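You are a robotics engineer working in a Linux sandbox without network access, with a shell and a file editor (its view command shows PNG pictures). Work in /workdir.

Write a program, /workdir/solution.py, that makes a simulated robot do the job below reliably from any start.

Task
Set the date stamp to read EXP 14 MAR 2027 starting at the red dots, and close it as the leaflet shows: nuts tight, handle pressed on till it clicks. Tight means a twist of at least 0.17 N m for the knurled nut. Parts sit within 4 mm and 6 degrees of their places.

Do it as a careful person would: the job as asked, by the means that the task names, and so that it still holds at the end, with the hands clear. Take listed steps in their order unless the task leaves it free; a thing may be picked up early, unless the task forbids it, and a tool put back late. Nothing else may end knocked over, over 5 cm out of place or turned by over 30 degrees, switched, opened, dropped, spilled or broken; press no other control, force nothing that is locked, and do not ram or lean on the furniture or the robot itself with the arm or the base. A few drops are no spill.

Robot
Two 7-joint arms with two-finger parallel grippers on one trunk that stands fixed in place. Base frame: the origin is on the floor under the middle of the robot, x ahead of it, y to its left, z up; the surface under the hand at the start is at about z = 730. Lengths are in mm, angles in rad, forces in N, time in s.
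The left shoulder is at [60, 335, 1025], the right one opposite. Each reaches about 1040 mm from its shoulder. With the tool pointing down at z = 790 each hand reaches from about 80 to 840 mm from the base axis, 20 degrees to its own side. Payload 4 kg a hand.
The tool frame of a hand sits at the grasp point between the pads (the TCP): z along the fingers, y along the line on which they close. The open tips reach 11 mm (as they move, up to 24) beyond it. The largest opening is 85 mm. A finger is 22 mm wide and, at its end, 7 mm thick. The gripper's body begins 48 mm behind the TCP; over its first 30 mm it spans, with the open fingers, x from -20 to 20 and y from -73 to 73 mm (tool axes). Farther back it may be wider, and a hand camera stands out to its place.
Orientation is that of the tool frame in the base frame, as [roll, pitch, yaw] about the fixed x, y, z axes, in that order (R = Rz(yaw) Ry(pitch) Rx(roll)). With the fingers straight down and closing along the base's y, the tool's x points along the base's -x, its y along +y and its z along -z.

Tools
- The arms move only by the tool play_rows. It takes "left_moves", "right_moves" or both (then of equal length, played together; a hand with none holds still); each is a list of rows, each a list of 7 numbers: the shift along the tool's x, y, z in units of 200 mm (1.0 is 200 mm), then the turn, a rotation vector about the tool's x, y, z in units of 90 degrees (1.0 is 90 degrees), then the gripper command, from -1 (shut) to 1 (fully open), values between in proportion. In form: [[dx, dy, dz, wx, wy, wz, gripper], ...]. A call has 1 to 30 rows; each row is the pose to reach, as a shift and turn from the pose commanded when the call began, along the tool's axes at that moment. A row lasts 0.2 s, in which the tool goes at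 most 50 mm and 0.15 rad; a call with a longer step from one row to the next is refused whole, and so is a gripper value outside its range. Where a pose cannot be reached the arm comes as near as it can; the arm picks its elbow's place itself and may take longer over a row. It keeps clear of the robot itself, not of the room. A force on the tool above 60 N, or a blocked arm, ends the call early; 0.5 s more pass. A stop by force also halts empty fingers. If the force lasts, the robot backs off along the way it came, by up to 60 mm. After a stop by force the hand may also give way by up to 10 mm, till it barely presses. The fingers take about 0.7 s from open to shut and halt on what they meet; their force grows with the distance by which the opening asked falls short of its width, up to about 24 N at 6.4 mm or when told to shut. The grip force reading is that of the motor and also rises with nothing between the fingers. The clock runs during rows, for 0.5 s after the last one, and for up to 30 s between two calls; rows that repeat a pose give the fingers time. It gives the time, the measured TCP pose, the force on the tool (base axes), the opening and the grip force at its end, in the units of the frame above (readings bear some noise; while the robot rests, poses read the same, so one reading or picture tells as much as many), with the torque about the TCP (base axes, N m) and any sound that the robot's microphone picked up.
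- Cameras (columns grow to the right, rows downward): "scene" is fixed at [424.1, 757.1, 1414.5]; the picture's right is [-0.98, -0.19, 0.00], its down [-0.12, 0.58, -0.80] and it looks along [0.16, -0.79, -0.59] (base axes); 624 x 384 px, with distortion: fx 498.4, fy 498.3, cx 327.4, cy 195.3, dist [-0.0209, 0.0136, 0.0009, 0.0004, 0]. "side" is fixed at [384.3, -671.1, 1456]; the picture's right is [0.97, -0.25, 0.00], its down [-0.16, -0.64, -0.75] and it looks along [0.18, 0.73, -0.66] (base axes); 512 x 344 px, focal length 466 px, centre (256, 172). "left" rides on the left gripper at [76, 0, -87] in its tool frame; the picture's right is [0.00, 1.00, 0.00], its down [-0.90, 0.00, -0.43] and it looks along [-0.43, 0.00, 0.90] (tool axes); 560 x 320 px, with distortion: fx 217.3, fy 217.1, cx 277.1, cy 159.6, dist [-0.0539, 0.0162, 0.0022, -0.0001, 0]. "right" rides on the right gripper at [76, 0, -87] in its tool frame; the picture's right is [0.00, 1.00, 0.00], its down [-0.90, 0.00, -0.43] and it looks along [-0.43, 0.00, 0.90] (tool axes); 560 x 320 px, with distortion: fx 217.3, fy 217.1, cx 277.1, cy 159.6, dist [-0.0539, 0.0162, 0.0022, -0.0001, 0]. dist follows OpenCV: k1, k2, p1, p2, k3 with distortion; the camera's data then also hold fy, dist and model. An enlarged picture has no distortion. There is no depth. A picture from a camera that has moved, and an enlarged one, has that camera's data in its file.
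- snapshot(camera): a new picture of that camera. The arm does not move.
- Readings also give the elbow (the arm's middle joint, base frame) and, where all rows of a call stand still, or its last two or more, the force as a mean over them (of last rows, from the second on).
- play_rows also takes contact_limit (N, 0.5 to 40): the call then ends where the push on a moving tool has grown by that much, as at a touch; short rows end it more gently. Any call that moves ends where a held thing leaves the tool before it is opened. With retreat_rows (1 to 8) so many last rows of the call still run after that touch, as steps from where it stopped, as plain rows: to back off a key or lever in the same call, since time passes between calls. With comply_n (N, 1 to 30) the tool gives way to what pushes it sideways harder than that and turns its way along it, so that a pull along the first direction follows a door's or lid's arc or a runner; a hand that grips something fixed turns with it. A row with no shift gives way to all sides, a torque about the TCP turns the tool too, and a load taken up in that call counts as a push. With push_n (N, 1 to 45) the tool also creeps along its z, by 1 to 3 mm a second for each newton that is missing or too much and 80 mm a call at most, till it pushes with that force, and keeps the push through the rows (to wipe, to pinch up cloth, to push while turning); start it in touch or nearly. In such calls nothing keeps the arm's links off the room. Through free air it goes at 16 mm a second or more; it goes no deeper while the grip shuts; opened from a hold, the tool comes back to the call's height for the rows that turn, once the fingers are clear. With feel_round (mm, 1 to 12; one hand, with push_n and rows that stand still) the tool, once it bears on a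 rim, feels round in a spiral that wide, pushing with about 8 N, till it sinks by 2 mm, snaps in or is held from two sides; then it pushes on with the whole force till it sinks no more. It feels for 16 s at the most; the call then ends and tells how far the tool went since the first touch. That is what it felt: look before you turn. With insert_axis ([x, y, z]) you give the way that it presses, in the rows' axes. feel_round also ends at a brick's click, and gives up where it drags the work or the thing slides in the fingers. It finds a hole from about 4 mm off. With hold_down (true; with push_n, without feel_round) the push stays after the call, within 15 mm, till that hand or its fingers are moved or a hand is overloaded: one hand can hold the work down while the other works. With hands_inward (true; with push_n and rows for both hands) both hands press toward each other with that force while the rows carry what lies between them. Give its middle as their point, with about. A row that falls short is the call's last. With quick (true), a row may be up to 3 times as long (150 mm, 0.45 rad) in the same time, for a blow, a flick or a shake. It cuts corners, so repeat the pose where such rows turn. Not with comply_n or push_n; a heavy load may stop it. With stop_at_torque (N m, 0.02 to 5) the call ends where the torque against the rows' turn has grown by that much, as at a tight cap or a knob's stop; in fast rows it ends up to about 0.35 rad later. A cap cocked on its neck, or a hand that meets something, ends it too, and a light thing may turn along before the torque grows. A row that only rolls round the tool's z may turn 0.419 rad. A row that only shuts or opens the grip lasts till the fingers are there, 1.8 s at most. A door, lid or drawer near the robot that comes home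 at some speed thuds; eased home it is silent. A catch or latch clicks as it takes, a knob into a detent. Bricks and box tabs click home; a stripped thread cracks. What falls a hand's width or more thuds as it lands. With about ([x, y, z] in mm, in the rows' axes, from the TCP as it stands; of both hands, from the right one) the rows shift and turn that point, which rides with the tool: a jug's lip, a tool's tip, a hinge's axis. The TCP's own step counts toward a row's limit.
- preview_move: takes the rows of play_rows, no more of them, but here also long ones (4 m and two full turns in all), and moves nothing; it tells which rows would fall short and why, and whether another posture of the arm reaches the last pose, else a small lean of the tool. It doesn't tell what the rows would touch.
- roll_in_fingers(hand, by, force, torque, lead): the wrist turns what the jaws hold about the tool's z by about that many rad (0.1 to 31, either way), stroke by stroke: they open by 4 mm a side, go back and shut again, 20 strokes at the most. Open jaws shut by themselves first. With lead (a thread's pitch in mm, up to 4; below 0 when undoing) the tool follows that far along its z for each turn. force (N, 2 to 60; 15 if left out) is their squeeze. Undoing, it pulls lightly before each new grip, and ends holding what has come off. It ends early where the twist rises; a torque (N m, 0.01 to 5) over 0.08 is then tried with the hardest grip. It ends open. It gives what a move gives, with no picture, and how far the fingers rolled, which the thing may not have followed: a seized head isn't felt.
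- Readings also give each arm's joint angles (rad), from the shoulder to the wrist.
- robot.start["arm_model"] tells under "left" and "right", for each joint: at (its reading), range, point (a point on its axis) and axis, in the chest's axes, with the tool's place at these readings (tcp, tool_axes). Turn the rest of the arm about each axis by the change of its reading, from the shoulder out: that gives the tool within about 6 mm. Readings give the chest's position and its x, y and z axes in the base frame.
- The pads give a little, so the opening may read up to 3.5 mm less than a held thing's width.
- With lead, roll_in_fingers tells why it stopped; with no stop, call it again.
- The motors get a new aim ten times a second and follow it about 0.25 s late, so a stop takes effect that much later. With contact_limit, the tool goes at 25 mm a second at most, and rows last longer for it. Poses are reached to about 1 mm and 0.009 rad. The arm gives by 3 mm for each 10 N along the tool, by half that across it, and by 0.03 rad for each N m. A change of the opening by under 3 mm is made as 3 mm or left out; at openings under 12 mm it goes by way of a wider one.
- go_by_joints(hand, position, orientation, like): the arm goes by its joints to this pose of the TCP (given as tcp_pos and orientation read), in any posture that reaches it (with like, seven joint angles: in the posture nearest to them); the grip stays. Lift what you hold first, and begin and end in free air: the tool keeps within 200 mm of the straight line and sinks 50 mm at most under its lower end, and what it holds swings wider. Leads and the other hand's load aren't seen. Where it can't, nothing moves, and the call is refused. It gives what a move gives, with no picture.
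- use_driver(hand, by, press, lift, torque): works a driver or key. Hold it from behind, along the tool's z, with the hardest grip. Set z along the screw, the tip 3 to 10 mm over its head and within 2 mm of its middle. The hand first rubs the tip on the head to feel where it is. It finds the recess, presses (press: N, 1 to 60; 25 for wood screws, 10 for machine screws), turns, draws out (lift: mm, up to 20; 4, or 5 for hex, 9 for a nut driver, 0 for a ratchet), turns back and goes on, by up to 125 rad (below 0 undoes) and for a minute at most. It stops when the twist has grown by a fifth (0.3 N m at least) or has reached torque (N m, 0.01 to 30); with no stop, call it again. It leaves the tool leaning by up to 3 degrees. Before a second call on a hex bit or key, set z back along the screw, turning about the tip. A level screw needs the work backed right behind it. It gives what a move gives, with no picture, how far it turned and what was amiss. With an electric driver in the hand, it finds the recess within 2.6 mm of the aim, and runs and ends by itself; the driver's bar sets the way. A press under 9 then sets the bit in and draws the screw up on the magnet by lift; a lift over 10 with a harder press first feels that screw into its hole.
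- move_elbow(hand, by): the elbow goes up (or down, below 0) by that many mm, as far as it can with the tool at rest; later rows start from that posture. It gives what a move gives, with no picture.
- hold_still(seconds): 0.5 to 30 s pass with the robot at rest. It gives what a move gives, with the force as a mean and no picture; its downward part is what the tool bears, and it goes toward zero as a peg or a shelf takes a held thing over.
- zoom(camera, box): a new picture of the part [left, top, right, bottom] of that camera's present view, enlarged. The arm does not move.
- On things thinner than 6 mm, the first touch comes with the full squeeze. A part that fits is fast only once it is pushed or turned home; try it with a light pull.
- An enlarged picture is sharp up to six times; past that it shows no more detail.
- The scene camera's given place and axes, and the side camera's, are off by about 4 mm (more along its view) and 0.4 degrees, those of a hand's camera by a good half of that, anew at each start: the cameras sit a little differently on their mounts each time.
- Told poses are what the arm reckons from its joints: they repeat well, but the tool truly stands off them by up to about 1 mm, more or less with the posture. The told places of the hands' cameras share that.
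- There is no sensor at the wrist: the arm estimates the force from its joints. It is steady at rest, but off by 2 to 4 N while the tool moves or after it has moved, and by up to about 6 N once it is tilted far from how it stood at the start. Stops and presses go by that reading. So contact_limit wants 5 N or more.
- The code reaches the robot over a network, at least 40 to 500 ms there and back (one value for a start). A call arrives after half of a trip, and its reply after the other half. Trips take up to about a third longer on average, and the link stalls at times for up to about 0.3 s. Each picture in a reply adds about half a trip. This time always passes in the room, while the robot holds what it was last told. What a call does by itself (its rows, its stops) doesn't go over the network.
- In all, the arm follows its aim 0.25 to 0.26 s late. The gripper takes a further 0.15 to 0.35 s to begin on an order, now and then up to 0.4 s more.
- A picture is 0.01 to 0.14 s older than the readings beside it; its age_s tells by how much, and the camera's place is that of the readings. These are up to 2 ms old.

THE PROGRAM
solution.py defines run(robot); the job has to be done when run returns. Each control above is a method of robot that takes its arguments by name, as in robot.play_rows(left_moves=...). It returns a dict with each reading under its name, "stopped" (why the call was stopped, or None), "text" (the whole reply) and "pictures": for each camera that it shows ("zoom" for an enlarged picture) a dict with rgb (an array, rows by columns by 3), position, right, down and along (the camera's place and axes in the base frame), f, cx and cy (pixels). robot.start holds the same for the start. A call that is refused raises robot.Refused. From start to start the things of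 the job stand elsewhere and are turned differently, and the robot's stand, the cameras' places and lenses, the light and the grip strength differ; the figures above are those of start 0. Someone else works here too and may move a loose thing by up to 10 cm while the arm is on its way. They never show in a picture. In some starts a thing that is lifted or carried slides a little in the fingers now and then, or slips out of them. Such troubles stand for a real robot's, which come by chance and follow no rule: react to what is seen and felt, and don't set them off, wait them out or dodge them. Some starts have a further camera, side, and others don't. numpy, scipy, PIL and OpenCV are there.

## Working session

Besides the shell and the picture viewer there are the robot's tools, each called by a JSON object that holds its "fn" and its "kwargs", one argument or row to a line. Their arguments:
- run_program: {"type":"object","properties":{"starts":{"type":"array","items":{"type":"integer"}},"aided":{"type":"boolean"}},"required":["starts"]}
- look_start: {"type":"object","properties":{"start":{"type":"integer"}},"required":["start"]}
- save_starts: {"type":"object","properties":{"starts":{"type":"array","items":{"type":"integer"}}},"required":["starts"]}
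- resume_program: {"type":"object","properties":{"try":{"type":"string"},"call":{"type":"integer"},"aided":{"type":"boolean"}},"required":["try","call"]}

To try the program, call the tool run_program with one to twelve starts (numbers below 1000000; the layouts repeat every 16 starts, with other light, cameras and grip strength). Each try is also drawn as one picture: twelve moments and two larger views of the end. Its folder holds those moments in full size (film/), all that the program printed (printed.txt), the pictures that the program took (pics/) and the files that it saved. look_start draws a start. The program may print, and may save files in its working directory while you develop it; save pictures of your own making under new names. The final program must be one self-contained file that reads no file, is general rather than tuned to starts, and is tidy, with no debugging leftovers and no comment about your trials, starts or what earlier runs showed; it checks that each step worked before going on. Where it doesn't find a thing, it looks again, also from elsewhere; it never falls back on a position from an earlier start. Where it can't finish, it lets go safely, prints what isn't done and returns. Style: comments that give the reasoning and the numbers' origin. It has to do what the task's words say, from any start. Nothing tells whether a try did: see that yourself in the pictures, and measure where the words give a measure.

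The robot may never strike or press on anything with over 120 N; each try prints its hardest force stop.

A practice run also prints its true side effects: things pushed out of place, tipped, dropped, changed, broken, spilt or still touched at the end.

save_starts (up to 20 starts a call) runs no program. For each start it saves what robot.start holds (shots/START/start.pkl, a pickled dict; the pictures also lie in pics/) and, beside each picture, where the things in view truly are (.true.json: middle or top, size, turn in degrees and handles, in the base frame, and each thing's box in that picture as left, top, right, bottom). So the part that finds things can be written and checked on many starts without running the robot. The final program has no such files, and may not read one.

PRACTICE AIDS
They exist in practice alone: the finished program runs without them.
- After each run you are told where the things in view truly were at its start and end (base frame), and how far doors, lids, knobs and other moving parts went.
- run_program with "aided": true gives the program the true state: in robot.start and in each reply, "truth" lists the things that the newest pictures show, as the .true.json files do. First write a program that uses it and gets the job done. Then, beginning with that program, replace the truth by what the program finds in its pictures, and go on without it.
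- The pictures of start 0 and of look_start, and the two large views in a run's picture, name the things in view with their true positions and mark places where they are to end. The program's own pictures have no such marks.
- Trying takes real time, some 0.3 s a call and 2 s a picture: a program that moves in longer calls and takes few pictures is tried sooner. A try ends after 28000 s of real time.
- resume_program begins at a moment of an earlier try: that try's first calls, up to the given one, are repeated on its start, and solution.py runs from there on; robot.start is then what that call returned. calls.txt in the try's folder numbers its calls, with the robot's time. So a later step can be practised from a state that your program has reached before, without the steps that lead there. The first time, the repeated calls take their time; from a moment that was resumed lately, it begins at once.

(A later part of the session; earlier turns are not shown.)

```bash
cd /workdir && cat src/80_handling.py
```

```text
# ---------------------------------------------------------------- taking parts and putting them down

PICK_GAPS = (8, 5.5, 3.5)        # room beside each pad on the way to a part, the most that neighbours allow
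LEAVE_GAPS = (4,)
TOUCH = 8.0                      # N; the force reading is off by up to 6 N
SPARES = [BLOCKS[name] for name in ("3", "5", "MAY")]       # not needed, so left where they are


class Handler(Bench):
    """Gets a loose part into the fingers, in a grasp in which it can be fitted."""

    def __init__(self, robot):
        super().__init__(robot)
        self.lost_at = None           # where a part was last seen before it went missing
        self.misses = []              # the poses at which parts turned out not to be
        self.lay = None               # the way the part in the fingers lay before it was taken

    def doubt(self, thing):
        return sum(gap(thing.pose, t) < 15 for t in self.misses)

    def choose(self, kind):
        """The handiest loose part of a kind, searched for ever more widely if none is known.
        Each miss at a place costs one more search before that place is believed again."""
        first = 0 if self.lost_at is None else 1
        if first:
            self.look_again(kind)
        for search in range(first, 6):
            trusted = [thing for thing in self.things if self.doubt(thing) <= search]
            # a label that is nowhere to be seen must be on a block that has tipped over
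            tipped = [thing for thing in trusted if kind.label is not None and thing.kind in TIPPED
                      and thing.kind.half[0] == kind.half[0]]
            known = [thing for thing in trusted if thing.kind is kind
                     or thing in tipped and on_frame(self.frame, at(thing.pose))] or tipped
            if known:
                return min(known, key=lambda thing: (self.doubt(thing), not on_board(self.frame, at(thing.pose), -5),
                                                     thing.match < 0.4, gap(thing.pose, self.frame)))
            self.survey_board(15 * search - 35)
        raise Trouble(f"no {kind.name} was found")

    def look_again(self, kind):
        """Search round the place where a part went missing and, if it is not on the board there, on the stamp."""
        point, self.lost_at, before = self.lost_at, None, self.things
        place = carry(inv(self.frame), point)[:2]
        self.survey(np.clip(place + [(0, 0), (-70, 60), (-70, -60), (70, -60), (70, 60)], (-330, -200), (330, 110)))
        turned_up = [thing for thing in self.things if (thing.kind is kind or thing.kind in TIPPED) and thing.match > 0.4
                     and all(gap(thing.pose, old.pose) > 8 for old in before)]
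        if not turned_up and kind is not PLATE and on_frame(self.frame, point, 40):
            point = carry(self.frame, (np.clip(place[0], -70, 70), 0, 10))
            pictures = [self.go_look(point, 260, yaw=yaw, tilt=tilt).picture(point, 200)
                        for yaw, tilt in ((0, 15), (-60, 40), (60, 40))]
            stray = find_on_stamp(pictures, self.frame, self.fitted, kind)
            self.link.log("stray", stray and (stray.kind.name, carry(inv(self.frame), at(stray.pose)).round(1), round(np.degrees(lean(stray.pose))), round(stray.match, 2)))  #DBG
            if stray:
                self.things = [thing for thing in self.things if gap(thing.pose, stray.pose) > 20] + [stray]

    def miss(self, thing, why):
        """Strike a part off the list, to be looked for again."""
        self.things = [other for other in self.things if other is not thing]
        self.lost_at = at(thing.pose)
        self.misses.append(thing.pose)
        return Missed(f"the {thing.kind.name} {why}")

    def inspect(self, thing):
        """Look at a part and its neighbours from close by, after each miss from another side.
        Returns the part as it is now."""
        point, size, doubt = at(thing.pose), thing.kind.half.max(), self.doubt(thing)
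        distance, span = 180 + 2.5 * size, 120 + 1.5 * size
        pictures = [self.go_look(point, distance, yaw=(0, 60, -60)[doubt % 3], tilt=25 if doubt else 15).picture(point, span)]
        if not on_frame(self.frame, point, 10):
            near = [new for new in self.take_stock(pictures) if gap(new.pose, thing.pose) < 20]
            if not near:
                raise self.miss(thing, "is not where it was")
            thing = min(near, key=lambda new: gap(new.pose, thing.pose))
            if (lean(thing.pose) < 0.2 or thing.kind is HANDLE) and on_board(self.frame, at(thing.pose), 20) and not doubt:
                return thing
        # One view does not tell what a part stands on or how it leans.
        pictures += [self.go_look(point, distance - 40, yaw=yaw, tilt=45).picture(point, span - 40) for yaw in (-60, 60)]
        tips = 0.3 * (lean(thing.pose) > 0.2 and not thing.kind.round)
        sight = unit(at(thing.pose) - at(pictures[0].camera))
        fits = [refit(pictures, thing.kind, shift(*rise * sight / sight[2]) @ thing.pose, (2, 2, 3, tips, tips, 1.5 / size))
                for rise in (0, BOARD - TABLE, TABLE - BOARD)]
        self.link.log("views", *[fit and (at(fit.pose).round(1), round(np.degrees(lean(fit.pose))), round(fit.match, 2)) for fit in fits])  #DBG
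        if not any(fits):
            raise self.miss(thing, "does not look the same from other sides")
        thing.pose = max(filter(None, fits), key=lambda fit: fit.match).pose
        # That is good to 2.5 mm and a few degrees, so a part that is as near as this to lying flat does lie flat.
        rest = thing.kind.settled(thing.pose)
        flat = level(thing.pose @ inv(rest), floor(self.frame, at(thing.pose))) @ rest
        if abs(flat[2, 3] - thing.pose[2, 3]) < 3.5 and lean(thing.pose @ inv(rest)) < 0.15:
            seen = refit(pictures, thing.kind, flat, np.multiply(FLAT, (2, 2, 0, 0, 0, 1.5 / size)))
            thing.pose = seen.pose if seen else flat
            self.link.log("flat", at(thing.pose).round(1))  #DBG
        return thing

    def fit_for(self, arm, kind, grasp, goal):
        """The tool's pose and opening with which this arm can fit a part in this grasp, or None."""
        return reach_for(arm, kind, grasp, goal, self.obstacles(), LEAVE_GAPS)

    def holds(self, kind, t, *others):
        """The pairs of arm and grasp that suit a part at pose t and, if any are given, at one of the other poses."""
        also = {grasp for other in others for grasp in usable(kind, other)}
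        return [(arm, grasp) for grasp in usable(kind, t) if grasp in also or not others for arm in self.by_turn()]

    def ways_to_take(self, thing, holds, t=None):
        """Those of the holds (arm, grasp) in which a part can be taken, where it is or at the pose t,
        each with the tool's pose and the opening."""
        boxes = self.obstacles([thing])
        for arm, grasp in holds:
            reach = reach_for(arm, thing.kind, grasp, thing.pose if t is None else t, boxes, PICK_GAPS)
            if reach:
                yield arm, grasp, *reach

    def spots(self, thing):
        """Free places on the board in front of the frame or beside it, those with room all round first."""
        places = carry(self.frame, cells((-250, -170, BOARD), (250, 110, BOARD), 20))
        boxes = self.obstacles([thing] if thing.kind is PLATE else [])[2:]
        room = np.min([box.distance(places + 10 * Z) for box in boxes], 0)
        stretch = np.max([np.linalg.norm((places - arm.shoulder)[:, :2], axis=1) for arm in self.arms], 0)
        cost = 6 * np.maximum(0, 65 - room) + np.abs(stretch - 600) + 0.3 * np.linalg.norm(places - at(self.frame), axis=1)
        chosen = []
        for k in np.argsort(cost):
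            if room[k] > 38 and all(np.linalg.norm(places[k] - other) > 55 for other in chosen):
                chosen.append(places[k])
        return chosen[:12]

    def places(self, thing, rests, wanted):
        """Poses on free spots of the board, lying in one of the ways rests, from which a part could be taken
        in one of the holds wanted (None: in any)."""
        kind, boxes = thing.kind, self.obstacles([thing])[2:]
        for spot, angle, rest in product(self.spots(thing), range(0, 360, 45), rests):
            t = shift(*spot) @ turn(Z, heading(self.frame) + rad(angle)) @ rest
            fits = clearance(moved(t, kind.balls), boxes) > 5 and on_board(self.frame, carry(t, kind.balls[:, :3])).all()
            if fits and (wanted is None or any(self.ways_to_take(thing, wanted, t))):
                yield t

    def restage(self, thing, rests, wanted):
        """A way to take a part so that it can be put down at one of those places, and the places; or None."""
        ways = list(islice(self.ways_to_take(thing, self.holds(thing.kind, thing.pose, *rests)), 12))
        places = self.places(thing, rests, wanted) if ways else []
        for t in places:
            for way in ways:
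                if way[1] in usable(thing.kind, t) and any(self.ways_to_take(thing, [way[:2]], t)):
                    return way, chain([t], places)
        return None

    def plan(self, thing, fitting):
        """The next move with a part, or None: the way to take it and, unless it can go straight into the stamp,
        places to leave it. fitting: the holds in which it could be fitted; None if its label is not yet known."""
        kind = thing.kind
        if lean(thing.pose) < 0.2:
            way = next(self.ways_to_take(thing, fitting or []), None)
            return (way, None) if way else self.restage(thing, [kind.upright], fitting)
        # A quarter turn takes a grasp that leans by 45 degrees, so a part on its head goes on its side first.
        turns = [turn(axis, rad(angle)) for axis in (X, Y) for angle in (90, -90)] if lean(thing.pose) > 2.4 else [np.eye(4)]
        rests, lying = [kind.resting(t) for t in turns], kind.settled(thing.pose)
        # if the hand cannot lean that way here, the part is first moved as it lies
        return (self.restage(thing, rests, fitting if len(rests) == 1 else None)
                or self.restage(thing, [lying], self.holds(kind, lying, *rests)))

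    def make_room(self, thing, fitting):
        """For a part that the fingers cannot get at: a neighbour and the move that takes it out of the way,
        or else the part itself and a move that passes closer to the neighbours."""
        others = [other for other in self.things
                  if other is not thing and other.kind not in SPARES and gap(other.pose, thing.pose) < 130]
        for other in sorted(others, key=lambda other: gap(other.pose, thing.pose)):
            self.things.remove(other)
            in_the_way = self.plan(thing, fitting)
            self.things.append(other)
            if in_the_way and self.restage(other, [other.kind.settled(other.pose)], None):
                other = self.inspect(other)
                return other, self.restage(other, [other.kind.settled(other.pose)], None)
        self.margin = 0
        move = self.plan(thing, fitting)
        self.margin = MARGIN
        return thing, move

    def fetch(self, kind, goal):
        """Take a part of this kind so that it can be fitted at the pose goal. Returns the arm."""
        fitting = [(arm, grasp) for arm, grasp in self.holds(kind, goal) if grasp.fits and self.fit_for(arm, kind, grasp, goal)]
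        if not fitting:
            raise Trouble(f"the {kind.name}'s place is out of reach")
        for _ in range(6):
            thing = self.inspect(self.choose(kind))
            if thing.kind is kind or thing.kind in TIPPED:
                wanted = fitting if thing.kind is kind else None
                move = self.plan(thing, wanted)
                if move is None:
                    thing, move = self.make_room(thing, wanted)
                if move is None:
                    self.unbar()
                    raise self.miss(thing, "cannot be taken where it is")
                way, places = move
                self.pick(thing, *way)
                if places is None:
                    return way[0]
                self.put_down(way[0], places)
        raise Missed(f"the {kind.name} could not be got into the right grasp")

    def close_up(self, arm, kind, t):
        picture = arm.picture(at(t), max(70, 1.4 * kind.half[0]))
        if kind is PLATE:         # its faint edges cannot be made out against the stamp
            picture.free &= ~picture.outline(stamp_frame(self.frame) + [box for thing in self.fitted for box in thing.boxes()], 3)
        return picture

    def pick(self, thing, arm, grasp, tool, opening):
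        """Take a part. It is looked at before each move towards it, since someone may shift it."""
        kind = thing.kind
        self.link.log("pick", kind.name, arm.name, at(thing.pose).round(1), at(tool).round(1), np.degrees([heading(tool), tool_lean(tool)]).round(), opening, (six(grasp.pose)[:3]).round(1), round(grasp.cover, 2))  #DBG
        arm.set_fingers(opening)
        self.travel(arm, hover(tool))
        for down in (False, True):
            seen = refit([self.close_up(arm, kind, thing.pose)], kind, thing.pose, np.multiply(FLAT, (2, 2, 0, 0, 0, 1 / kind.half.max())))
            self.link.log("seen", seen and ((at(seen.pose) - at(thing.pose)).round(2), round(np.degrees(six(seen.pose @ inv(thing.pose))[5]), 2), round(seen.match, 2)))  #DBG
            if seen is None or gap(seen.pose, thing.pose) > (3.5 if down else 7):
                arm.barred.append(tool)       # should it only be hard to see from here, come another way next time
                raise self.miss(thing, "has moved")
            # a round part's turn does not matter
            spin = inv(seen.pose) @ pose(thing.pose[:3, :3], at(seen.pose)) if kind.round and lean(thing.pose) < 0.3 else np.eye(4)
            tool, thing.pose = seen.pose @ spin @ inv(thing.pose) @ tool, seen.pose @ spin
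            if not down:
                arm.steer(backed(tool, 20), 15)
                if arm.steer(tool, 5, contact_limit=TOUCH)["stopped"]:
                    if gap(tool, arm.now) > 3.5:
                        raise self.miss(thing, "cannot be reached: the fingers touch something")
                    # the table is a little higher than reckoned, and the part with it
                    rise = arm.now[2, 3] + 1 - tool[2, 3]
                    tool, thing.pose = raised(tool, rise), raised(thing.pose, rise)
                    arm.slide(Z)
        if gap(tool, arm.now) > 1:
            arm.steer(tool)
        if abs(arm.set_fingers(0) - grasp.width) > 4:
            arm.set_fingers(opening)
            raise self.miss(thing, "is not between the pads as it should be")
        self.things.remove(thing)
        # the pads centre the part between them and square it up
        off = carry(inv(arm.now), at(tool)) * (1, 0, 1)
        arm.held, arm.grasp = Thing(kind, shift(*off) @ inv(grasp.pose)), grasp
        self.lay = kind.settled(thing.pose)
        self.close_up(arm, kind, thing.pose)  #DBG
        arm.slide(LIFT * Z, 12)

    def see_held(self, arm):
        """Measure where the part is between the pads. Returns whether it still sits about as it was taken."""
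        kind, tool = arm.held.kind, arm.now
        taken, axes = tool @ arm.held.pose, np.c_[unit(np.cross(tool[:3, 1], Z)), tool[:3, 1], Z]
        seen = refit([self.close_up(arm, kind, taken)], kind, taken, (2, 0.5, 0, 0, 0, 0.03 if kind is PLATE else 0), axes)
        self.link.log("held", seen and (((at(seen.pose) - at(taken)) @ axes).round(2), np.degrees(six(seen.pose @ inv(taken))[3:] @ axes).round(2), round(seen.match, 2)))  #DBG
        if seen:
            arm.held.pose = inv(tool) @ seen.pose
        return seen is not None and gap(seen.pose, taken) < 4

    def put_down(self, arm, places):
        """Put the held part down at the first of these poses that the arm can get to and that is free."""
        kind, occupied = arm.held.kind, []
        for place in places:
            suits = arm.grasp in usable(kind, place) and all(gap(place, other) > 30 for other in occupied)
            reach = suits and reach_for(arm, kind, arm.grasp, place, self.obstacles(), PICK_GAPS)
            if not reach:
                continue
            tool, opening = reach
            self.link.log("put", at(place).round(1), np.degrees([heading(tool), tool_lean(tool)]).round())  #DBG
            try:
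                self.travel(arm, raised(tool, LIFT))
            except Blocked:
                continue
            place = tool @ inv(arm.grasp.pose)
            self.see_held(arm)
            tool = place @ inv(arm.held.pose)
            if arm.steer(raised(tool, -4), 4, contact_limit=TOUCH)["stopped"]:
                if arm.now[2, 3] > tool[2, 3] + 12:      # more than it can have slid: something lies there
                    occupied.append(place)
                    arm.slide((arm.aloft - arm.now[2, 3]) * Z)
                    continue
                arm.slide(0.5 * Z)
            self.things.append(Thing(kind, place))
            return self.let_go(arm, opening)
        raise Trouble(f"there is no place to put the {kind.name} down")

    def let_go(self, arm, opening):
        arm.held = None
        arm.set_fingers(opening)
        arm.play([backed(arm.order, 8), backed(arm.order, 20), hover(arm.order)])

    def back_off(self):
        """After a miss: get the hand up, and empty. A part that it still holds is put down, to be taken anew."""
        arm = self.active
        if arm is None:
            return
        if arm.held and not arm.holding:
            self.lost_at, arm.held = carry(arm.now, at(arm.held.pose)), None
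        if arm.aloft > arm.now[2, 3] + 2:
            arm.slide((arm.aloft - arm.now[2, 3]) * Z, 10)
        if arm.held:
            kind = arm.held.kind
            self.put_down(arm, self.places(arm.held, [kind.upright, self.lay], None))
```

```bash
cd /workdir && cat src/90_job.py src/60_grasps.py
```

```text
# ---------------------------------------------------------------- the job

TEXT = ["EXP", "1", "4", "MAR", "2", "0", "2", "7"]
PLATE_TOP = TYPE_TOP + 10
PITCH = 1.0                      # of the studs' thread; a nut takes about 6.5 turns from its start to the plate
SNUG, TIGHT = 0.2, 0.45           # N m. A weak grip slips at about 0.35, so only the first is sure to be felt.
TURN = 2 * np.pi


def round_about(step, far):
    """Sideways offsets to try at a hole: a honeycomb, from its middle outwards."""
    points = [step * (i * X + j * carry(turn(Z, np.pi / 3), X)) for i, j in product(range(-4, 5), repeat=2)]
    return sorted((point for point in points if np.linalg.norm(point) < far), key=np.linalg.norm)


class Job(Handler):
    """The leaflet's steps."""

    def __init__(self, robot):
        super().__init__(robot)
        self.turned = dict.fromkeys(STUDS, 0.0)       # how far the nut on each stud has been turned
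        self.target = None                            # the part of this step, as it is to sit in the stamp

    def see_frame(self, arm, point):
        """How far the frame is off its reckoned pose round a point, to this camera in this posture.
        That takes in the frame's play in its cradle and the errors of arm and camera, about 1 mm each."""
        things = [thing for thing in self.fitted if thing.kind is not PLATE]
        things += [Thing(arm.held.kind, arm.now @ arm.held.pose)] if arm.held else []
        frame, share = fit_edges([arm.picture(point, 130)], FRAME_EDGES, self.frame, (1, 1, 0, 0, 0, 0.003),
                                 (2.5, 1.5, 1, 0.8), hiders=[box for thing in things for box in thing.boxes()])
        self.link.log("local", (carry(frame @ inv(self.frame), point) - point).round(2), round(share, 2))  #DBG
        return frame @ inv(self.frame) if share > 0.42 else np.eye(4)

    def line_up(self, kind, place):
        """Fetch a part and bring it over its place (in the frame's axes). Part and frame are measured from
        the same pose, so that the camera's errors cancel. Returns the arm, the tool's pose that puts the
        part there, and the opening to leave it."""
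        goal = self.frame @ shift(*place)
        arm = self.fetch(kind, goal)
        reach = self.fit_for(arm, kind, arm.grasp, goal)
        if reach is None:
            raise Missed(f"something is now in the way of fitting the {kind.name}")
        tool, opening = reach
        self.target = Thing(kind, tool @ inv(arm.grasp.pose))
        self.travel(arm, raised(tool, LIFT))
        if not self.see_held(arm):
            raise Missed(f"the {kind.name} has slid in the fingers")
        return arm, self.see_frame(arm, at(goal)) @ self.target.pose @ inv(arm.held.pose), opening

    def lower(self, arm, tool, heights, entered, good, offsets):
        """Lower the held part towards the tool pose till it touches, taking aim anew at each of the heights.
        Under the height entered its place guides it, so after a touch there it goes on down from where it is.
        Where it sticks higher than good, lift it a little and try the next of the offsets (frame's axes)."""
        for offset in offsets:
            aim = shift(*self.frame[:3, :3] @ offset) @ tool
            for height in heights:
                if arm.steer(raised(aim, height), 6, contact_limit=TOUCH)["stopped"]:
                    break
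            else:
                arm.steer(raised(aim, -1.5), 3, contact_limit=TOUCH)
            before, proud = np.inf, arm.now[2, 3] - tool[2, 3]
            self.link.log("seat", (inv(self.frame)[:3, :3] @ (at(arm.now) - at(aim))).round(2), np.round(offset, 1))  #DBG
            while 2.5 < proud < min(entered, before - 0.7):
                arm.slide(-(proud + 1.5) * Z, 3, contact_limit=TOUCH)
                before, proud = proud, arm.now[2, 3] - tool[2, 3]
                self.link.log("follow", round(proud, 1))  #DBG
            if proud < good:
                return
            arm.slide(6 * Z)
            heights = [proud + 2.5] + [height for height in heights if height < proud]
        raise Missed(f"the {arm.held.kind.name} does not go into its place")

    def leave(self, arm, opening):
        self.let_go(arm, opening)
        self.fitted.append(self.target)

    def not_fitted(self, why):
        """Strike the part last left off the list of those fitted, to be looked for."""
        thing = self.fitted.pop()
        self.lost_at = at(thing.pose)
        return Missed(f"the {thing.kind.name} {why}")

    def leave_in_slot(self, arm, tool, opening):
        """Let go of a part and see that it sits where the tool pose was to put it. The touch has told its height."""
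        kind, goal = arm.held.kind, tool @ arm.held.pose
        self.leave(arm, opening)
        seen = refit([self.close_up(arm, kind, goal)], kind, goal, (2, 0.5, 0, 0, 0, 0), self.frame[:3, :3])
        self.link.log("check", seen and ((inv(self.frame)[:3, :3] @ (at(seen.pose) - at(goal))).round(2), round(seen.match, 2)))  #DBG
        if seen is None or gap(seen.pose, goal) > 4:
            raise self.not_fitted("does not sit in its place")

    def set_block(self, kind, x):
        """Lower a block into the slot 3.5 mm short of its place, then slide it up to its neighbour.
        Its foot has only 0.5 mm to spare between the ledges, and stops 4.5 mm too high on them."""
        arm, tool, opening = self.line_up(kind, (x, 0, TYPE_TOP - 16.5))
        self.lower(arm, tool, (34, 22, 14.5, 7.5), 0, 3,
                   [(3.5, y, 0) for y in (0, 0.5, -0.5)] + [(6, y, 0) for y in (0, 1, -1, 1.6, -1.6)])
        along = self.frame[:3, 0]
        arm.slide(0.8 * Z + ((at(tool) - at(arm.now)) @ along - 1.2) * along, 2, contact_limit=TOUCH)
        self.link.log("slid", (inv(self.frame)[:3, :3] @ (at(arm.now) - at(tool))).round(2))  #DBG
        self.leave_in_slot(arm, tool, opening)

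    def set_wedge(self, x):
        """Its tapered foot finds the gap along the slot. Across it there is 0.9 mm to spare, and a miss
        stops 13 mm too high, on the frame."""
        arm, tool, opening = self.line_up(WEDGE, (x, 0, TYPE_TOP - 14))
        self.lower(arm, tool, (31, 24, 17, 14.5), 11.5, 2.5,
                   [(dx, dy, 0) for dx in (0, 1.5, -1.5) for dy in (0, -0.9, 0.9, -1.7, 1.7)])
        arm.slide(0.3 * Z)
        self.leave_in_slot(arm, tool, opening)

    def set_plate(self):
        """Its holes pass the studs' thin tips easily, but have only 0.7 mm to spare from 10.5 mm above its place."""
        arm, tool, opening = self.line_up(PLATE, (0, 0, TYPE_TOP + 5))
        self.lower(arm, tool, (36, 26, 19, 13), 9, 2.5, round_about(0.9, 2.5))
        self.leave(arm, opening)

    def set_nut(self, x):
        """Lower a nut over the stud's plain tip (16 mm above its place) to the thread's start (6.5 mm), and run it
        most of the way down. Once over the tip it is not lifted again: it could bind and take the frame along."""
        if self.target not in self.fitted:
            arm, tool, opening = self.line_up(NUT, (x, 0, PLATE_TOP + 6.5))
            self.lower(arm, tool, (30, 23, 18), 14.7, 14.7, round_about(1.2, 3.3))
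            self.leave(arm, opening)
        self.screw(x, 5, SNUG)

    def go_over(self, place, opening):
        """Bring a hand over a place (frame's axes), as upright as its reach allows.
        Returns the arm and the tool's pose with the fingertips at that place."""
        point = carry(self.frame, place)
        for tilt, arm in product((0, 2, 3, 4, 8, 12), self.by_turn()):
            away = np.degrees(np.arctan2(*(point - arm.shoulder)[1::-1]))
            tool = backed(shift(*point) @ aimed(away + 180, tilt), fingertip(opening))
            if arm.posture(tool) is not None and arm.posture(raised(tool, 25)) is not None:
                self.travel(arm, raised(tool, 25))
                arm.set_fingers(opening)
                self.link.log("over", arm.name, place, tilt)  #DBG
                return arm, self.see_frame(arm, point) @ tool
        raise Trouble("the stamp is out of reach")

    def screw(self, x, most, torque):
        """Turn the nut on a stud till it has made most turns in all or takes this torque; returns whether it does.
        With their tips 4 mm over the plate the pads cover the nut all its way down."""
        arm, tool = self.go_over((x, 0, PLATE_TOP + 4), 34)
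        tips, stops = carry(tool, fingertip(34) * Z), 0
        # noise can look like a twist, so a stop counts only if the fingers are stopped again at once
        while stops < 2 and self.turned[x] < most * TURN - 0.2:
            aim = shift(*tips - carry(arm.now, fingertip(34) * Z)) @ arm.now
            if gap(aim, arm.now) > 1 and arm.steer(aim, 5, contact_limit=TOUCH)["stopped"]:
                rolled, why = 0, "the fingers do not get round it"
            else:
                rolled, why = arm.roll(min(2 * TURN, most * TURN - self.turned[x]), torque, PITCH)
            self.turned[x] += rolled
            self.link.log("rolled", x, torque, rolled, round(self.turned[x] / TURN, 2), why[:60])  #DBG
            if why and "twist" not in why:
                raise Missed(f"a nut cannot be turned: {why}") if self.turned[x] else self.not_fitted("is not on its stud")
            stops = 0 if not why else stops + 1 if rolled < 1.5 else 1
        arm.slide(25 * Z, 10)
        if stops == 2 and self.turned[x] < 4 * TURN:
            raise Missed("a nut sticks before it has reached the plate")
        return stops == 2

    def tighten(self):
        """Tighten the nuts by turns, as one nut drawn down alone would lever the plate up at the other:
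        first till each takes more than the 0.17 N m asked for, then as much harder as the grip allows."""
        for x in STUDS[::-1]:
            if not self.screw(x, max(11, self.turned[x] / TURN + 1), SNUG):
                raise Trouble("a nut does not come tight")
        for x in STUDS[::-1]:
            self.screw(x, self.turned[x] / TURN + 1.25, TIGHT)

    def set_handle(self):
        """Lower the handle over the pin (16 mm above its place) till it rests, 1.4 mm short of home. Then press
        on its top with the shut fingers, ever harder till it clicks; push fits take up to 45 N."""
        if self.target not in self.fitted:
            arm, tool, opening = self.line_up(HANDLE, (0, 0, PLATE_TOP + 34.5))
            self.link.sounds = []
            self.lower(arm, tool, (30, 24, 19), 14, 10, round_about(1.2, 3.3))
            self.leave(arm, opening)
        arm, tool = self.go_over((0, 0, PLATE_TOP + 69), 0)
        arm.steer(raised(tool, 14), contact_limit=TOUCH)
        # the arm gives, so its aim has to lie well under the top for a touch to be felt
        if not arm.steer(raised(tool, -12), 2, contact_limit=TOUCH)["stopped"]:
            raise self.not_fitted("does not stand on the pin")
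        for force in (15, 25, 35, 45):
            if not self.clicked():
                arm.play([arm.order] * 8, push_n=force)
                self.link.log("pressed", force, round(arm.now[2, 3] - tool[2, 3], 1))  #DBG
        arm.slide(30 * Z, 10)
        if not self.clicked():
            raise Missed("the handle did not click")

    def clicked(self):
        return any("snap" in sound or "click" in sound for sound in self.link.sounds)

    def look_round(self):
        self.find_frame()
        self.survey_board()

    def steps(self):
        """What is to be done, in the leaflet's order."""
        steps, end = [("finding the parts", self.look_round)], -SLOT_END + 0.3
        for name in TEXT:
            half = BLOCKS[name].half[0]
            steps.append((f"the block {name}", partial(self.set_block, BLOCKS[name], end + half)))
            end += 2 * half
        steps += [("the wedge", partial(self.set_wedge, (end + SLOT_END) / 2)), ("the plate", self.set_plate)]
        steps += [(f"the {which} nut", partial(self.set_nut, x)) for which, x in zip(("first", "second"), STUDS)]
        return steps + [("tightening the nuts", self.tighten), ("the handle", self.set_handle)]

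    def attempt(self, step):
        """Do a step, backing off and starting it afresh after each miss."""
        self.misses, self.target = [], None
        self.unbar()
        for tries in range(10):
            try:
                if tries:
                    self.back_off()
                return step()
            except (Missed, self.link.robot.Refused) as miss:
                print(f"Setback: {miss}.")
                self.link.log("MISSED", miss)  #DBG
        raise Trouble("ten tries did not do it")

    def stand_clear(self):
        """Put down what is held and take the hand at work away."""
        with suppress(Trouble, self.link.robot.Refused):
            self.back_off()
        with suppress(Trouble, self.link.robot.Refused):
            if self.active:
                self.park(self.active)
#DBG<

    def checkpoint(self, done):
        import pickle
        robot, logf = self.link.robot, self.link.logf
        self.link.robot = self.link.logf = None
        names = {id(k): n for n, k in KINDS.items()}
        state = dict(done=done, turned=self.turned, calls=self.link.calls, frame=self.frame, active=self.active and self.active.name,
                     arms=[{k: v for k, v in vars(a).items() if k not in ("link", "held", "grasp")} for a in self.arms],
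                     things=[(names[id(t.kind)], t.pose) for t in self.things], fitted=[(names[id(t.kind)], t.pose) for t in self.fitted])
        pickle.dump(state, open(f"ck{done:02d}.pkl", "wb"))
        self.link.robot, self.link.logf = robot, logf
        self.link.log(f"== done {done} at call {self.link.calls}")


KINDS = {**BLOCKS, "t14": TIPPED[0], "t28": TIPPED[1], "wedge": WEDGE, "nut": NUT, "handle": HANDLE, "plate": PLATE}


def restore(robot, file=None):
    import pickle, glob
    if file is None:      # the checkpoint whose hands stand where the robot's do
        def far(f):
            s = pickle.load(open(f, "rb"))
            return sum(np.linalg.norm(at(a["order"]) - robot.start[a["name"] + "_tcp_pos"]) for a in s["arms"])
        file = min([f for r in open("/workdir/resume.txt").read().split() for f in glob.glob(f"/workdir/runs/{r}/ck*.pkl")], key=far)
    s = pickle.load(open(file, "rb"))
    job = Job.__new__(Job)
    job.link = Link(robot)
    job.link.calls = s["calls"]
    job.arms = []
    for a in s["arms"]:
        arm = Arm.__new__(Arm)
        vars(arm).update(dict(aloft=0), **a)
        vars(arm).update(barred=[], link=job.link, held=None, grasp=None)
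        job.arms.append(arm)
    job.frame, job.lost_at, job.misses, job.margin, job.lay = s["frame"], None, [], MARGIN, None
    job.turned = s.get("turned", dict.fromkeys(STUDS, 0.0))
    job.active = next((a for a in job.arms if a.name == s["active"]), None)
    job.things, job.fitted = ([Thing(KINDS[n], t) for n, t in s[k]] for k in ("things", "fitted"))
    job.link.log("restored", file)
    return job, s["done"]
#DBG>


def run(robot):
    job = Job(robot)
    steps = job.steps()
#DBG<
    total = len(steps)
    if robot.start["clock"] > 0:
        job, done = restore(robot)
        steps = job.steps()[done + 1:]
#DBG>
    try:
        while steps:
            job.attempt(steps[0][1])
            steps.pop(0)
            job.checkpoint(total - len(steps) - 1)  #DBG
        print("The stamp is set to EXP 14 MAR 2027 and closed.")
    except Trouble as trouble:
        print(f"Stopped: {trouble}. Not done: {', '.join(name for name, _ in steps)}.")
    job.stand_clear()


# ---------------------------------------------------------------- grasps

class Grasp:
    """The tool's pose in a part's axes, the width between the pads and how well they cover the part (to 1).
    fits: whether the part can go into the stamp in this grasp."""

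    def __init__(self, t, width, cover, fits):
        self.pose, self.width, self.cover, self.fits = t, width, cover, fits


@lru_cache(maxsize=None)
def grasps(kind):
    """The grasps of a kind: from all round each closing line, more or less deep and off the middle."""
    result = []
    angles = [0, 180, *np.outer((4, 10, 20, 30, 45, 55, 65, 78, 90, 102, 115, 125, 135, 150), (1, -1)).ravel()]
    for side, (closing, width, low, high) in enumerate(kind.sides):
        touch, is_line, tip = cells(low, high, 1), low[0] == high[0], fingertip(width)
        hand = [(Box(np.eye(4), low, high), margin) for low, high, margin in hand_boxes(width + 4)]
        for flip, angle, aside, deep in product((0,) if len(kind.spins) > 1 else (0, 180), angles,
                                                (0, -5.5, 5.5), (-5, -2, 1, 3.5, 7, 12)):
            t = shift(*touch.mean(0)) @ aimed(flip, angle) @ shift(aside, 0, deep - tip)
            x, _, z = carry(inv(t), touch).T
            # 10 mm of a line or 200 mm^2 of a face under the pad hold a part well
            cover = min(1, np.sum((np.abs(x) < 11) & (z < tip - 0.5)) / (10 if is_line else 200))
            # a line should cross the pad's middle, and the camera has to look down on the stamp
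            fits = (side == 0 and abs(angle) <= kind.slant and angle >= -30 and cover > 0.55
                    and not (is_line and aside and angle < 45))
            t = closing @ t
            itself = carry(inv(t), kind.skin[:, :3])
            if cover > 0.4 and all(box.distance(itself).min() > margin + 0.5 for box, margin in hand):
                result.append(Grasp(t, width, cover - abs(aside) / 50, fits))
    return result


def tool_lean(t):
    """Angle between the fingers and straight down."""
    return np.pi - lean(t)


def usable(kind, t):
    """The grasps of a part at this pose that close level and come from above, the best first."""
    return usable_with(kind, tuple(t[2, :3].round(3)))


@lru_cache(maxsize=256)
def usable_with(kind, up):
    leans = {grasp: np.arccos(np.clip(-grasp.pose[:3, 2] @ up, -1, 1)) for grasp in grasps(kind)
             if abs(grasp.pose[:3, 1] @ up) < 0.2}
    return sorted((grasp for grasp in leans if leans[grasp] < rad(57)), key=lambda grasp: 2 * leans[grasp] - grasp.cover)


def backed(t, by):
    return t @ shift(z=-by)


def hover(tool):
    """Where the hand waits before it takes a part and after it has left one."""
    return raised(backed(tool, 20), LIFT - 20)


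def reach_for(arm, kind, grasp, t, boxes, gaps, lift=LIFT):
    """A tool pose from which this arm takes or leaves a part at pose t in this grasp without touching
    any of the boxes, and the opening to come or go with (gaps: the room beside the pads to try); or None."""
    spins = kind.spins if lean(t) < 0.3 else kind.spins[::max(1, len(kind.spins) // 2)]
    tools = [tool for tool in t @ spins @ grasp.pose if tool[2, 2] < 0 and arm.stretch(raised(tool, lift)) < REACH]
    # the last joint has most room when the camera is on the side away from the shoulder
    tools.sort(key=lambda tool: -tool[:2, 0] @ (at(tool) - arm.shoulder)[:2])
    near = [box for box in boxes if box.distance(at(t)) < 160]
    for tool in tools:
        if clearance(moved(tool, hand_balls(grasp.width)), near) < 0:
            if tool_lean(tool) > 0.1 and clearance(moved(tool, hand_balls(grasp.width)), near[:1]) < 0:
                return None           # it is the table that is in the way, and no other turn helps
            continue
        # open fingers have to pass a round part at its widest
        for opening in max(grasp.width, kind.round * round(2 * kind.half[0])) + 2 * np.array(gaps):
            swept = np.vstack([moved(place, hand_balls(opening)) for place in
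                               (tool, backed(tool, 10), backed(tool, 20), raised(tool, 15))])
            if clearance(swept, near) >= 0:
                postures = [arm.posture(place) for place in (tool, raised(tool, lift), raised(hover(tool), lift - LIFT))]
                if all(joints is not None for joints in postures) and clearance(arm.outline(postures[0], opening, False), boxes) >= 0:
                    return tool, opening
                break
    return None
```

```bash
cd /workdir && cat src/45_fitting.py src/50_finding.py t24.py
```

```text
# ---------------------------------------------------------------- fitting models to pictures
# Each fit starts from a guess and varies it by a shift and a rotation vector about the guess's origin.
# spread gives the six likely sizes of that change (0 holds one fixed), along the given axes.

def varied(guess, axes, changes):
    """The guess under one change of six numbers, or under each of many."""
    changes = np.asarray(changes, float)
    result = np.broadcast_to(guess, changes.shape[:-1] + (4, 4)).copy()
    result[..., :3, :3] = Rotation.from_rotvec(changes[..., 3:] @ axes.T).as_matrix() @ guess[:3, :3]
    result[..., :3, 3] += changes[..., :3] @ axes.T
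    return result


def fit_edges(pictures, edges, guess, spread, reaches, axes=np.eye(3), hiders=(), calibrate=None):
    """Lay a model's edges on the pictures' colour edges, looking ever less far (reaches, mm) for them.
    If calibrate is an arm, the mount of its camera is fitted too.
    Returns the pose and the share of the edges in view that fit; chance alone gives a quarter."""
    spread = np.r_[spread, MOUNT_ERROR if calibrate else []]
    mount = six(calibrate.mount) / MOUNT_ERROR if calibrate else []
    x = np.r_[np.zeros(6), mount]

    def misses(x):
        if calibrate:
            calibrate.mount = nudge((x * spread)[6:])
        t = varied(guess, axes, (x * spread)[:6])
        return np.concatenate([((picture.pixels(carry(t, points)) - found) * across).sum(1)
                               for picture, points, found, across in matches])

    for reach in reaches:
        now = varied(guess, axes, (x * spread)[:6])
        matches = [(picture, *picture.match(edges, now, reach, hiders)) for picture in pictures]
        if sum(len(match[1]) for match in matches) < 12:
            return guess, 0.0
        # Stray matches are levelled off. Neighbouring points share their error, so each counts as
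        # 0.6 mm off, and as 2 mm among the many of a calibration.
        soft, error = max(0.16, reach / 4), 2 if calibrate else 0.6
        x = least_squares(lambda x: np.r_[np.arctan(misses(x) / soft) * soft / error, x], x, max_nfev=15).x
    fitted = varied(guess, axes, (x * spread)[:6])
    matches = [(picture, *picture.match(edges, fitted, 1.5, hiders)) for picture in pictures]
    return fitted, np.mean(np.abs(misses(x)) < 0.45)


def standard(values):
    values = values - values.mean(-1, keepdims=True)
    return values / np.maximum(np.linalg.norm(values, axis=-1, keepdims=True), 1e-3)


def evened(sheet):
    """A label's cells against the paper round them, which takes out the fingers' shadows.
    The rim is left out, as it blends with whatever is next to the block."""
    paper = cv2.morphologyEx(sheet, cv2.MORPH_CLOSE, np.ones((5, 5)))
    return standard((sheet / (paper + 1e-3))[2:-2, 1:-1].ravel())


def fit_label(pictures, kind, guess, spread, axes=np.eye(3)):
    """Lay a block's label on the pictures. Returns the block's pose and the mean correlation."""
    spread, label = np.array(spread, float), evened(kind.label)
    images = [picture.brightness(at(guess)) for picture in pictures]

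    def misses(x):
        points = carry(varied(guess, axes, x * spread), kind.label_points).reshape(*kind.label.shape, 3)
        return np.concatenate([evened(picture.sample(image, picture.pixels(points))) - label
                               for picture, image in zip(pictures, images)])

    x = np.zeros(6)
    for step in (0.25, 0.15, 0.1, 0.05, 0.05, 0.03, 0.03, 0.02):     # Gauss-Newton with ever finer differences
        slope = np.array([misses(x + step * e) - misses(x - step * e) for e in np.eye(6)[spread > 0]]) / (2 * step)
        free = x[spread > 0]
        x[spread > 0] -= np.linalg.solve(slope @ slope.T + 1e-3 * np.eye(len(free)), slope @ misses(x) + 1e-3 * free)
    return varied(guess, axes, x * spread), 1 - (misses(x) ** 2).sum() / (2 * len(pictures))


def climb(score, guess, spread, axes, rounds, count=96):
    """The pose that scores most. Each round tries many poses and narrows down on the best twelve."""
    random = np.random.default_rng(0)
    middle, scatter = np.zeros(6), np.diag(spread)
    for _ in range(rounds):
        tries = middle + random.standard_normal((count, len(scatter))) @ scatter
        best = tries[np.argsort(score(varied(guess, axes, tries)))[-12:]]
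        middle, scatter = best.mean(0), np.vstack([(best - middle) / np.sqrt(12) * 0.85, 0.3 * scatter])
    return varied(guess, axes, middle)


def fit_skin(views, skin, guess, spread, axes=np.eye(3), rounds=10):
    """Move a skin to where it gathers the most votes; views are pairs of a picture and its votes.
    Returns the pose, its votes and their mean."""
    t = climb(lambda poses: sum(picture.overlap(skin, poses, votes)[0] for picture, votes in views),
              guess, spread, axes, rounds)
    total, area = sum(np.ravel(picture.overlap(skin, t[None], votes)) for picture, votes in views)
    return t, total, total / max(area, 1)


def likeness(picture, kind, poses):
    """For each pose of a block, the correlation of the picture with its whole label, rim and all."""
    points = kind.label_points @ poses[:, :3, :3].transpose(0, 2, 1) + poses[:, None, :3, 3]
    return standard(picture.sample(picture.brightness(at(poses[0])), picture.pixels(points))) @ standard(kind.label.ravel())


def refit(pictures, kind, guess, spread, axes=np.eye(3)):
    """A part's exact pose near a guess, as a Thing, or None if the pictures do not show it there."""
    spread = np.array(spread, float)
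    if kind.label is not None:
        t, match = fit_label(pictures, kind, guess, spread / 2, axes)
        if match < 0.9:       # too far off for that: search more widely first
            guess = climb(partial(likeness, pictures[0], kind), guess, 1.5 * spread, axes, 6, 800)
            t, match = max((t, match), fit_label(pictures, kind, guess, spread / 2, axes), key=lambda fit: fit[1])
        return Thing(kind, t, match) if match > 0.83 else None
    views = [(picture, picture.votes) for picture in pictures]
    t, _, match = fit_skin(views, kind.matt(guess), guess, spread, axes, 14)
    if kind.edges is None or lean(guess) > 0.6:
        return Thing(kind, t, match) if match > 0.25 else None
    # mirror-like brass, the dark nut and the clear plate show their edges better than their colours
    t, share = max((fit_edges(pictures, kind.edges, start, spread, reaches, axes)
                    for start, reaches in product((guess, t), ((3.5, 2, 1, 0.7), (1.5, 1, 0.7)))), key=lambda fit: fit[1])
    return Thing(kind, t, share) if share > 0.42 else None


# ---------------------------------------------------------------- finding things

FLAT = (1, 1, 0, 0, 0, 1)             # a standing thing shifts sideways and turns about the vertical


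def patches(picture, mask, z, least, most):
    """The middles at height z of the connected patches of a mask that are least to most mm^2 large."""
    count, _, stats, middles = cv2.connectedComponentsWithStats(mask.astype(np.uint8))
    points = picture.point(middles[1:count], z)
    areas = stats[1:count, cv2.CC_STAT_AREA] / picture.scale(points) ** 2
    order = np.argsort(-areas)
    return points[order][(least < areas[order]) & (areas[order] < most)]


def find_frame(picture, z):
    """The frame's pose, tried in every direction from each red spot, or None."""
    poses = np.array([shift(*spot) @ turn(Z, rad(angle)) @ shift(94, side)
                      for spot in patches(picture, picture.votes[RED] > 0, z, 20, 260)
                      for angle in range(0, 360, 4) for side in (-12, 12)])
    if len(poses):
        votes, _ = picture.overlap(FRAME_SKIN, poses, picture.votes)
        t, _, match = fit_skin([(picture, picture.votes)], FRAME_SKIN, poses[votes.argmax()], (4, 4, 0, 0, 0, 0.04))
        if match > 0.45:
            return t
    return None


@lru_cache(maxsize=None)
def label_bank():
    """Every label at every turn of 5 degrees on 37 x 37 mm: (name, turn), pattern and the cells it covers."""
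    keys, patterns, masks = [], [], []
    for name, label in LABELS.items():
        for angle in range(0, 360, 5):
            middle = (np.array(label.shape[::-1]) - 1) / 2
            warp = cv2.getRotationMatrix2D(tuple(middle), angle, 1)
            warp[:, 2] += 18 - middle
            mask = cv2.warpAffine(np.ones_like(label), warp, (37, 37)).ravel() > 0.7
            pattern = cv2.warpAffine(label, warp, (37, 37), borderMode=cv2.BORDER_REPLICATE).ravel()
            pattern = (pattern - pattern[mask].mean()) * mask
            keys.append((name, rad(angle)))
            patterns.append(unit(pattern))
            masks.append(mask)
    return keys, np.array(patterns, np.float32), np.array(masks, np.float32)


def label_guesses(picture, frame):
    """Where labels may face up: for each place, the three best guesses of kind and pose."""
    top = frame @ shift(z=BOARD + 33)
    corners = carry(inv(top), picture.point(picture.size * np.array([(0, 0), (0, 1), (1, 0), (1, 1)]), top[2, 3]))
    low, high = np.maximum(corners.min(0)[:2], SEARCHED[0]), np.minimum(corners.max(0)[:2], SEARCHED[1])
    if (high - low).min() < 30:
        return
    # the picture as from straight above, 1 mm to a cell
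    x, y = np.meshgrid(np.arange(low[0] - 18, high[0] + 18), np.arange(high[1] + 18, low[1] - 18, -1))
    points = carry(top, np.dstack([x, y, 0 * x]))
    image = picture.sample(picture.brightness(points[len(x) // 2, x.shape[1] // 2]), picture.pixels(points))
    # only where thin dark strokes lie on something bright is it worth comparing
    paper = cv2.morphologyEx(image, cv2.MORPH_CLOSE, np.ones((6, 6)))
    ink = cv2.blur(paper - image, (11, 11)) / (cv2.blur(paper, (11, 11)) + 10)
    grey = cv2.blur(picture.sample(picture.votes[GREY], picture.pixels(points)), (9, 9))
    printed = picture.sample(picture.outline([leaflet(frame)]).astype(np.float32), picture.pixels(points)) > 0
    rows, columns = np.nonzero(((ink > 0.07) & (grey > 0.5) & picture.shows(points) & ~printed)[18:-18, 18:-18])
    if not len(rows):
        return
    keys, patterns, masks = label_bank()
    windows = np.lib.stride_tricks.sliding_window_view(image, (37, 37))[rows, columns].reshape(len(rows), -1)
    strength = np.sqrt(np.maximum(windows ** 2 @ masks.T - (windows @ masks.T) ** 2 / masks.sum(1), 1e3))
    scores, places = windows @ patterns.T / strength, points[rows + 18, columns + 18]
    while scores.max() > 0.55:
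        near = np.linalg.norm(places - places[scores.max(1).argmax()], axis=1)
        guesses = []
        for _ in range(3):
            row, k = np.unravel_index(np.where(near[:, None] < 9, scores, 0).argmax(), scores.shape)
            name, angle = keys[k]
            guesses.append((BLOCKS[name], shift(*places[row] - 16.5 * Z) @ turn(Z, heading(frame) + angle)))
            scores[np.ix_(near < 9, [key[0] == name and np.cos(key[1] - angle) > 0.8 for key in keys])] = 0
        scores[near < 11] = 0
        yield guesses


def showing(pictures, kind, t):
    """Whether the pictures together show all of a part; of the long plate, nearly all."""
    seen = np.any([picture.shows(carry(t, kind.balls[:, :3])) for picture in pictures], 0)
    return seen.mean() >= (0.85 if kind is PLATE else 1)


def find_blocks(pictures, frame):
    """The blocks whose labels face up."""
    found = []
    for picture in pictures:
        for guesses in label_guesses(picture, frame):
            t = guesses[0][1]
            if any(gap(t, thing.pose) < 11 for thing in found) or not showing([picture], *guesses[0]):
                continue
            # a block beside the board stands lower, so farther along the line of sight
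            lower = picture.point(picture.pixels(at(t) + 16.5 * Z), frame[2, 3] + TABLE + 33) - 16.5 * Z
            drop = shift(*lower - at(t)) if floor(frame, lower) < frame[2, 3] + BOARD else np.eye(4)
            fits = [(kind, *fit_label([picture], kind, drop @ guess, (1, 1, 0, 0, 0, 0.07))) for kind, guess in guesses]
            # the 0 has no underline: only its place within the rim tells which way up it is
            kind, t, match = max(fits, key=lambda fit: fit[2] + 0.3 * likeness(picture, fit[0], fit[1][None])[0])
            if match > 0.86 and not any(gap(t, thing.pose) < 11 for thing in found):
                found.append(Thing(kind, t, match))
    return found


# the colour by which each kind is spotted and the least and most mm^2 of it that it can show
SIGNS = ((RED, [HANDLE], 500, 3000), (BRASS, [WEDGE], 100, 1200), (DARK, [NUT], 170, 1100),
         (WOOD, TIPPED, 130, 1800), (GLASS, [PLATE], 1500, 9000))


def opened(votes):
    """Where the votes are for a colour, without specks and thin lines."""
    return cv2.morphologyEx((votes > 0).astype(np.uint8), cv2.MORPH_OPEN, np.ones((3, 3)))


def find_things(pictures, frame, known):
    """All loose things that these pictures show, but for those known to be there."""
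    found = [thing for thing in find_blocks(pictures, frame) if all(gap(thing.pose, old.pose) > 8 for old in known)]
    views = [(picture, picture.votes * ~picture.outline(stamp_frame(frame) + [leaflet(frame)], 1.5)) for picture in pictures]
    for picture, votes in views:       # the grey table is bluer than the mat, too
        votes[GLASS] *= on_board(frame, picture.point(np.indices(picture.size).T, frame[2, 3] + BOARD))

    def explain(thing):
        """A thing's pixels have no say about any other."""
        for picture, votes in views:
            votes[:, picture.outline(thing.boxes(), 1.5)] = 0

    for thing in found + known:
        explain(thing)
    for (colour, kinds, least, most), (picture, votes) in product(SIGNS, views):
        for point in patches(picture, opened(votes[colour]), frame[2, 3] + BOARD + kinds[0].half.min(), least, most):
            place = carry(inv(frame), point)[:2]
            searched = (SEARCHED[0] < place).all() and (place < SEARCHED[1]).all()
            if searched and all(gap(shift(*point), thing.pose) > 12 for thing in found):
                thing = fit_part(views, kinds, [np.r_[point[:2], floor(frame, point)]])
                if thing:
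                    found.append(thing)
                    explain(thing)
    return found


def find_on_stamp(pictures, frame, fitted, kind):
    """A part of this kind that has dropped onto the stamp, or None. It may lie at any height there,
    which takes pictures from several sides."""
    colour, kinds, least, most = next(sign for sign in SIGNS if kind in sign[1] or kind.label is not None and sign[1] is TIPPED)
    alike = [box for thing in fitted if colour in thing.kind.skin[:, 6] for box in thing.boxes()]
    alike += stamp_frame(frame)[3:] if colour == WOOD else []       # the cradle
    views = [(picture, picture.votes * ~picture.outline(alike + [leaflet(frame)], 1)) for picture in pictures]
    picture, votes = views[0]
    found = []
    for point in patches(picture, opened(votes[colour]), frame[2, 3] + TYPE_TOP, least, 1.3 * most):
        if on_frame(frame, point, 30):
            spots = [picture.point(picture.pixels(point), frame[2, 3] + z + 12) - 12 * Z for z in range(-18, 36, 5)]
            found.append(fit_part(views, [other for other in kinds if other.half[0] == kind.half[0]], spots))
    return max((thing for thing in found if thing and thing.match > 0.4), key=lambda thing: thing.match, default=None)


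def fit_part(views, kinds, spots):
    """The part of one of these kinds, lying in whichever way on one of the spots, that fits the votes best."""
    views = [view for view in views if view[0].shows(spots[0] + kinds[0].half[0] * np.array([X, -X, Y, -Y])).any()]
    if not views:
        return None
    fits = []
    for kind in kinds:
        size = kind.half.max()
        for rest in kind.rests:
            poses = np.array([shift(*spot) @ turn(Z, rad(angle)) @ rest for spot in spots for angle in range(0, 360, 10)])
            votes = sum(picture.overlap(kind.matt(rest), poses, votes)[0] for picture, votes in views)
            guess, spread = poses[votes.argmax()], (size / 3, min(size / 3, 8), 0, 0, 0, min(0.15, 8 / size))
            fits.append((kind, *fit_skin(views, kind.matt(rest), guess, spread, level(guess @ inv(rest))[:3, :3], 7)))
    # shadows and reflections blur the outline, so a nut or wedge counts as tipped only if that fits clearly better
    kind, t, _, _ = max(fits, key=lambda fit: fit[2] * (1.2 if fit[0].edges is not None and lean(fit[1]) < 0.1 else 1))
    if not showing([picture for picture, _ in views], kind, t):
        return None
    t, _, match = fit_skin(views, kind.matt(t), t, (1.5, 1.5, 0, 0, 0, 1.5 / kind.half.max()))
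    return Thing(kind, t, match) if match > 0.2 else None
from dbg import *
import re,glob
def collar(picture, t):
    middles = at(t) + 6.5 * Z + cells((-2.5, -2.5, 0), (2.5, 2.5, 0), 0.4)
    inner, rim, outer = (picture.sample(picture.rgb.mean(2), picture.pixels(middles[:, None] + circle(0, radius, 24)[:, :3])) for radius in (6, 7.4, 9))
    return np.median(1 - rim / np.maximum(1, np.minimum(inner, outer)), axis=1).max()
res=[]
for f in sorted(glob.glob('/workdir/runs/02[05]*/log.txt')+glob.glob('/workdir/runs/01[789]*/log.txt')):
    n=0; run=f.split('/')[-2]
    for l in open(f):
        m=re.match(r'  \[(\d+)\] picture',l)
        if m: n=int(m[1])
        if l.startswith('pick nut'):
            v=[float(x) for x in re.findall(r'-?\d+\.?\d*',l)][:3]
            try: p=P(run,n)
            except Exception: continue
            res.append((round(float(collar(p,shift(*v))),3),run,n,round(float(p.scale(np.array(v))),1)))
res.sort(); print(len(res),res[len(res)//2],*res[-10:],sep='\n')
for n,c in ((511,(728,258)),(514,(729,258)),(530,(554.8,-64.5)),(533,(556,-63.5)),(493,(781.3,258.6)),(496,(781.7,258.6))): print(n,round(collar(P('025_start56',n),shift(*c,749.3)),3),end='; ')
```

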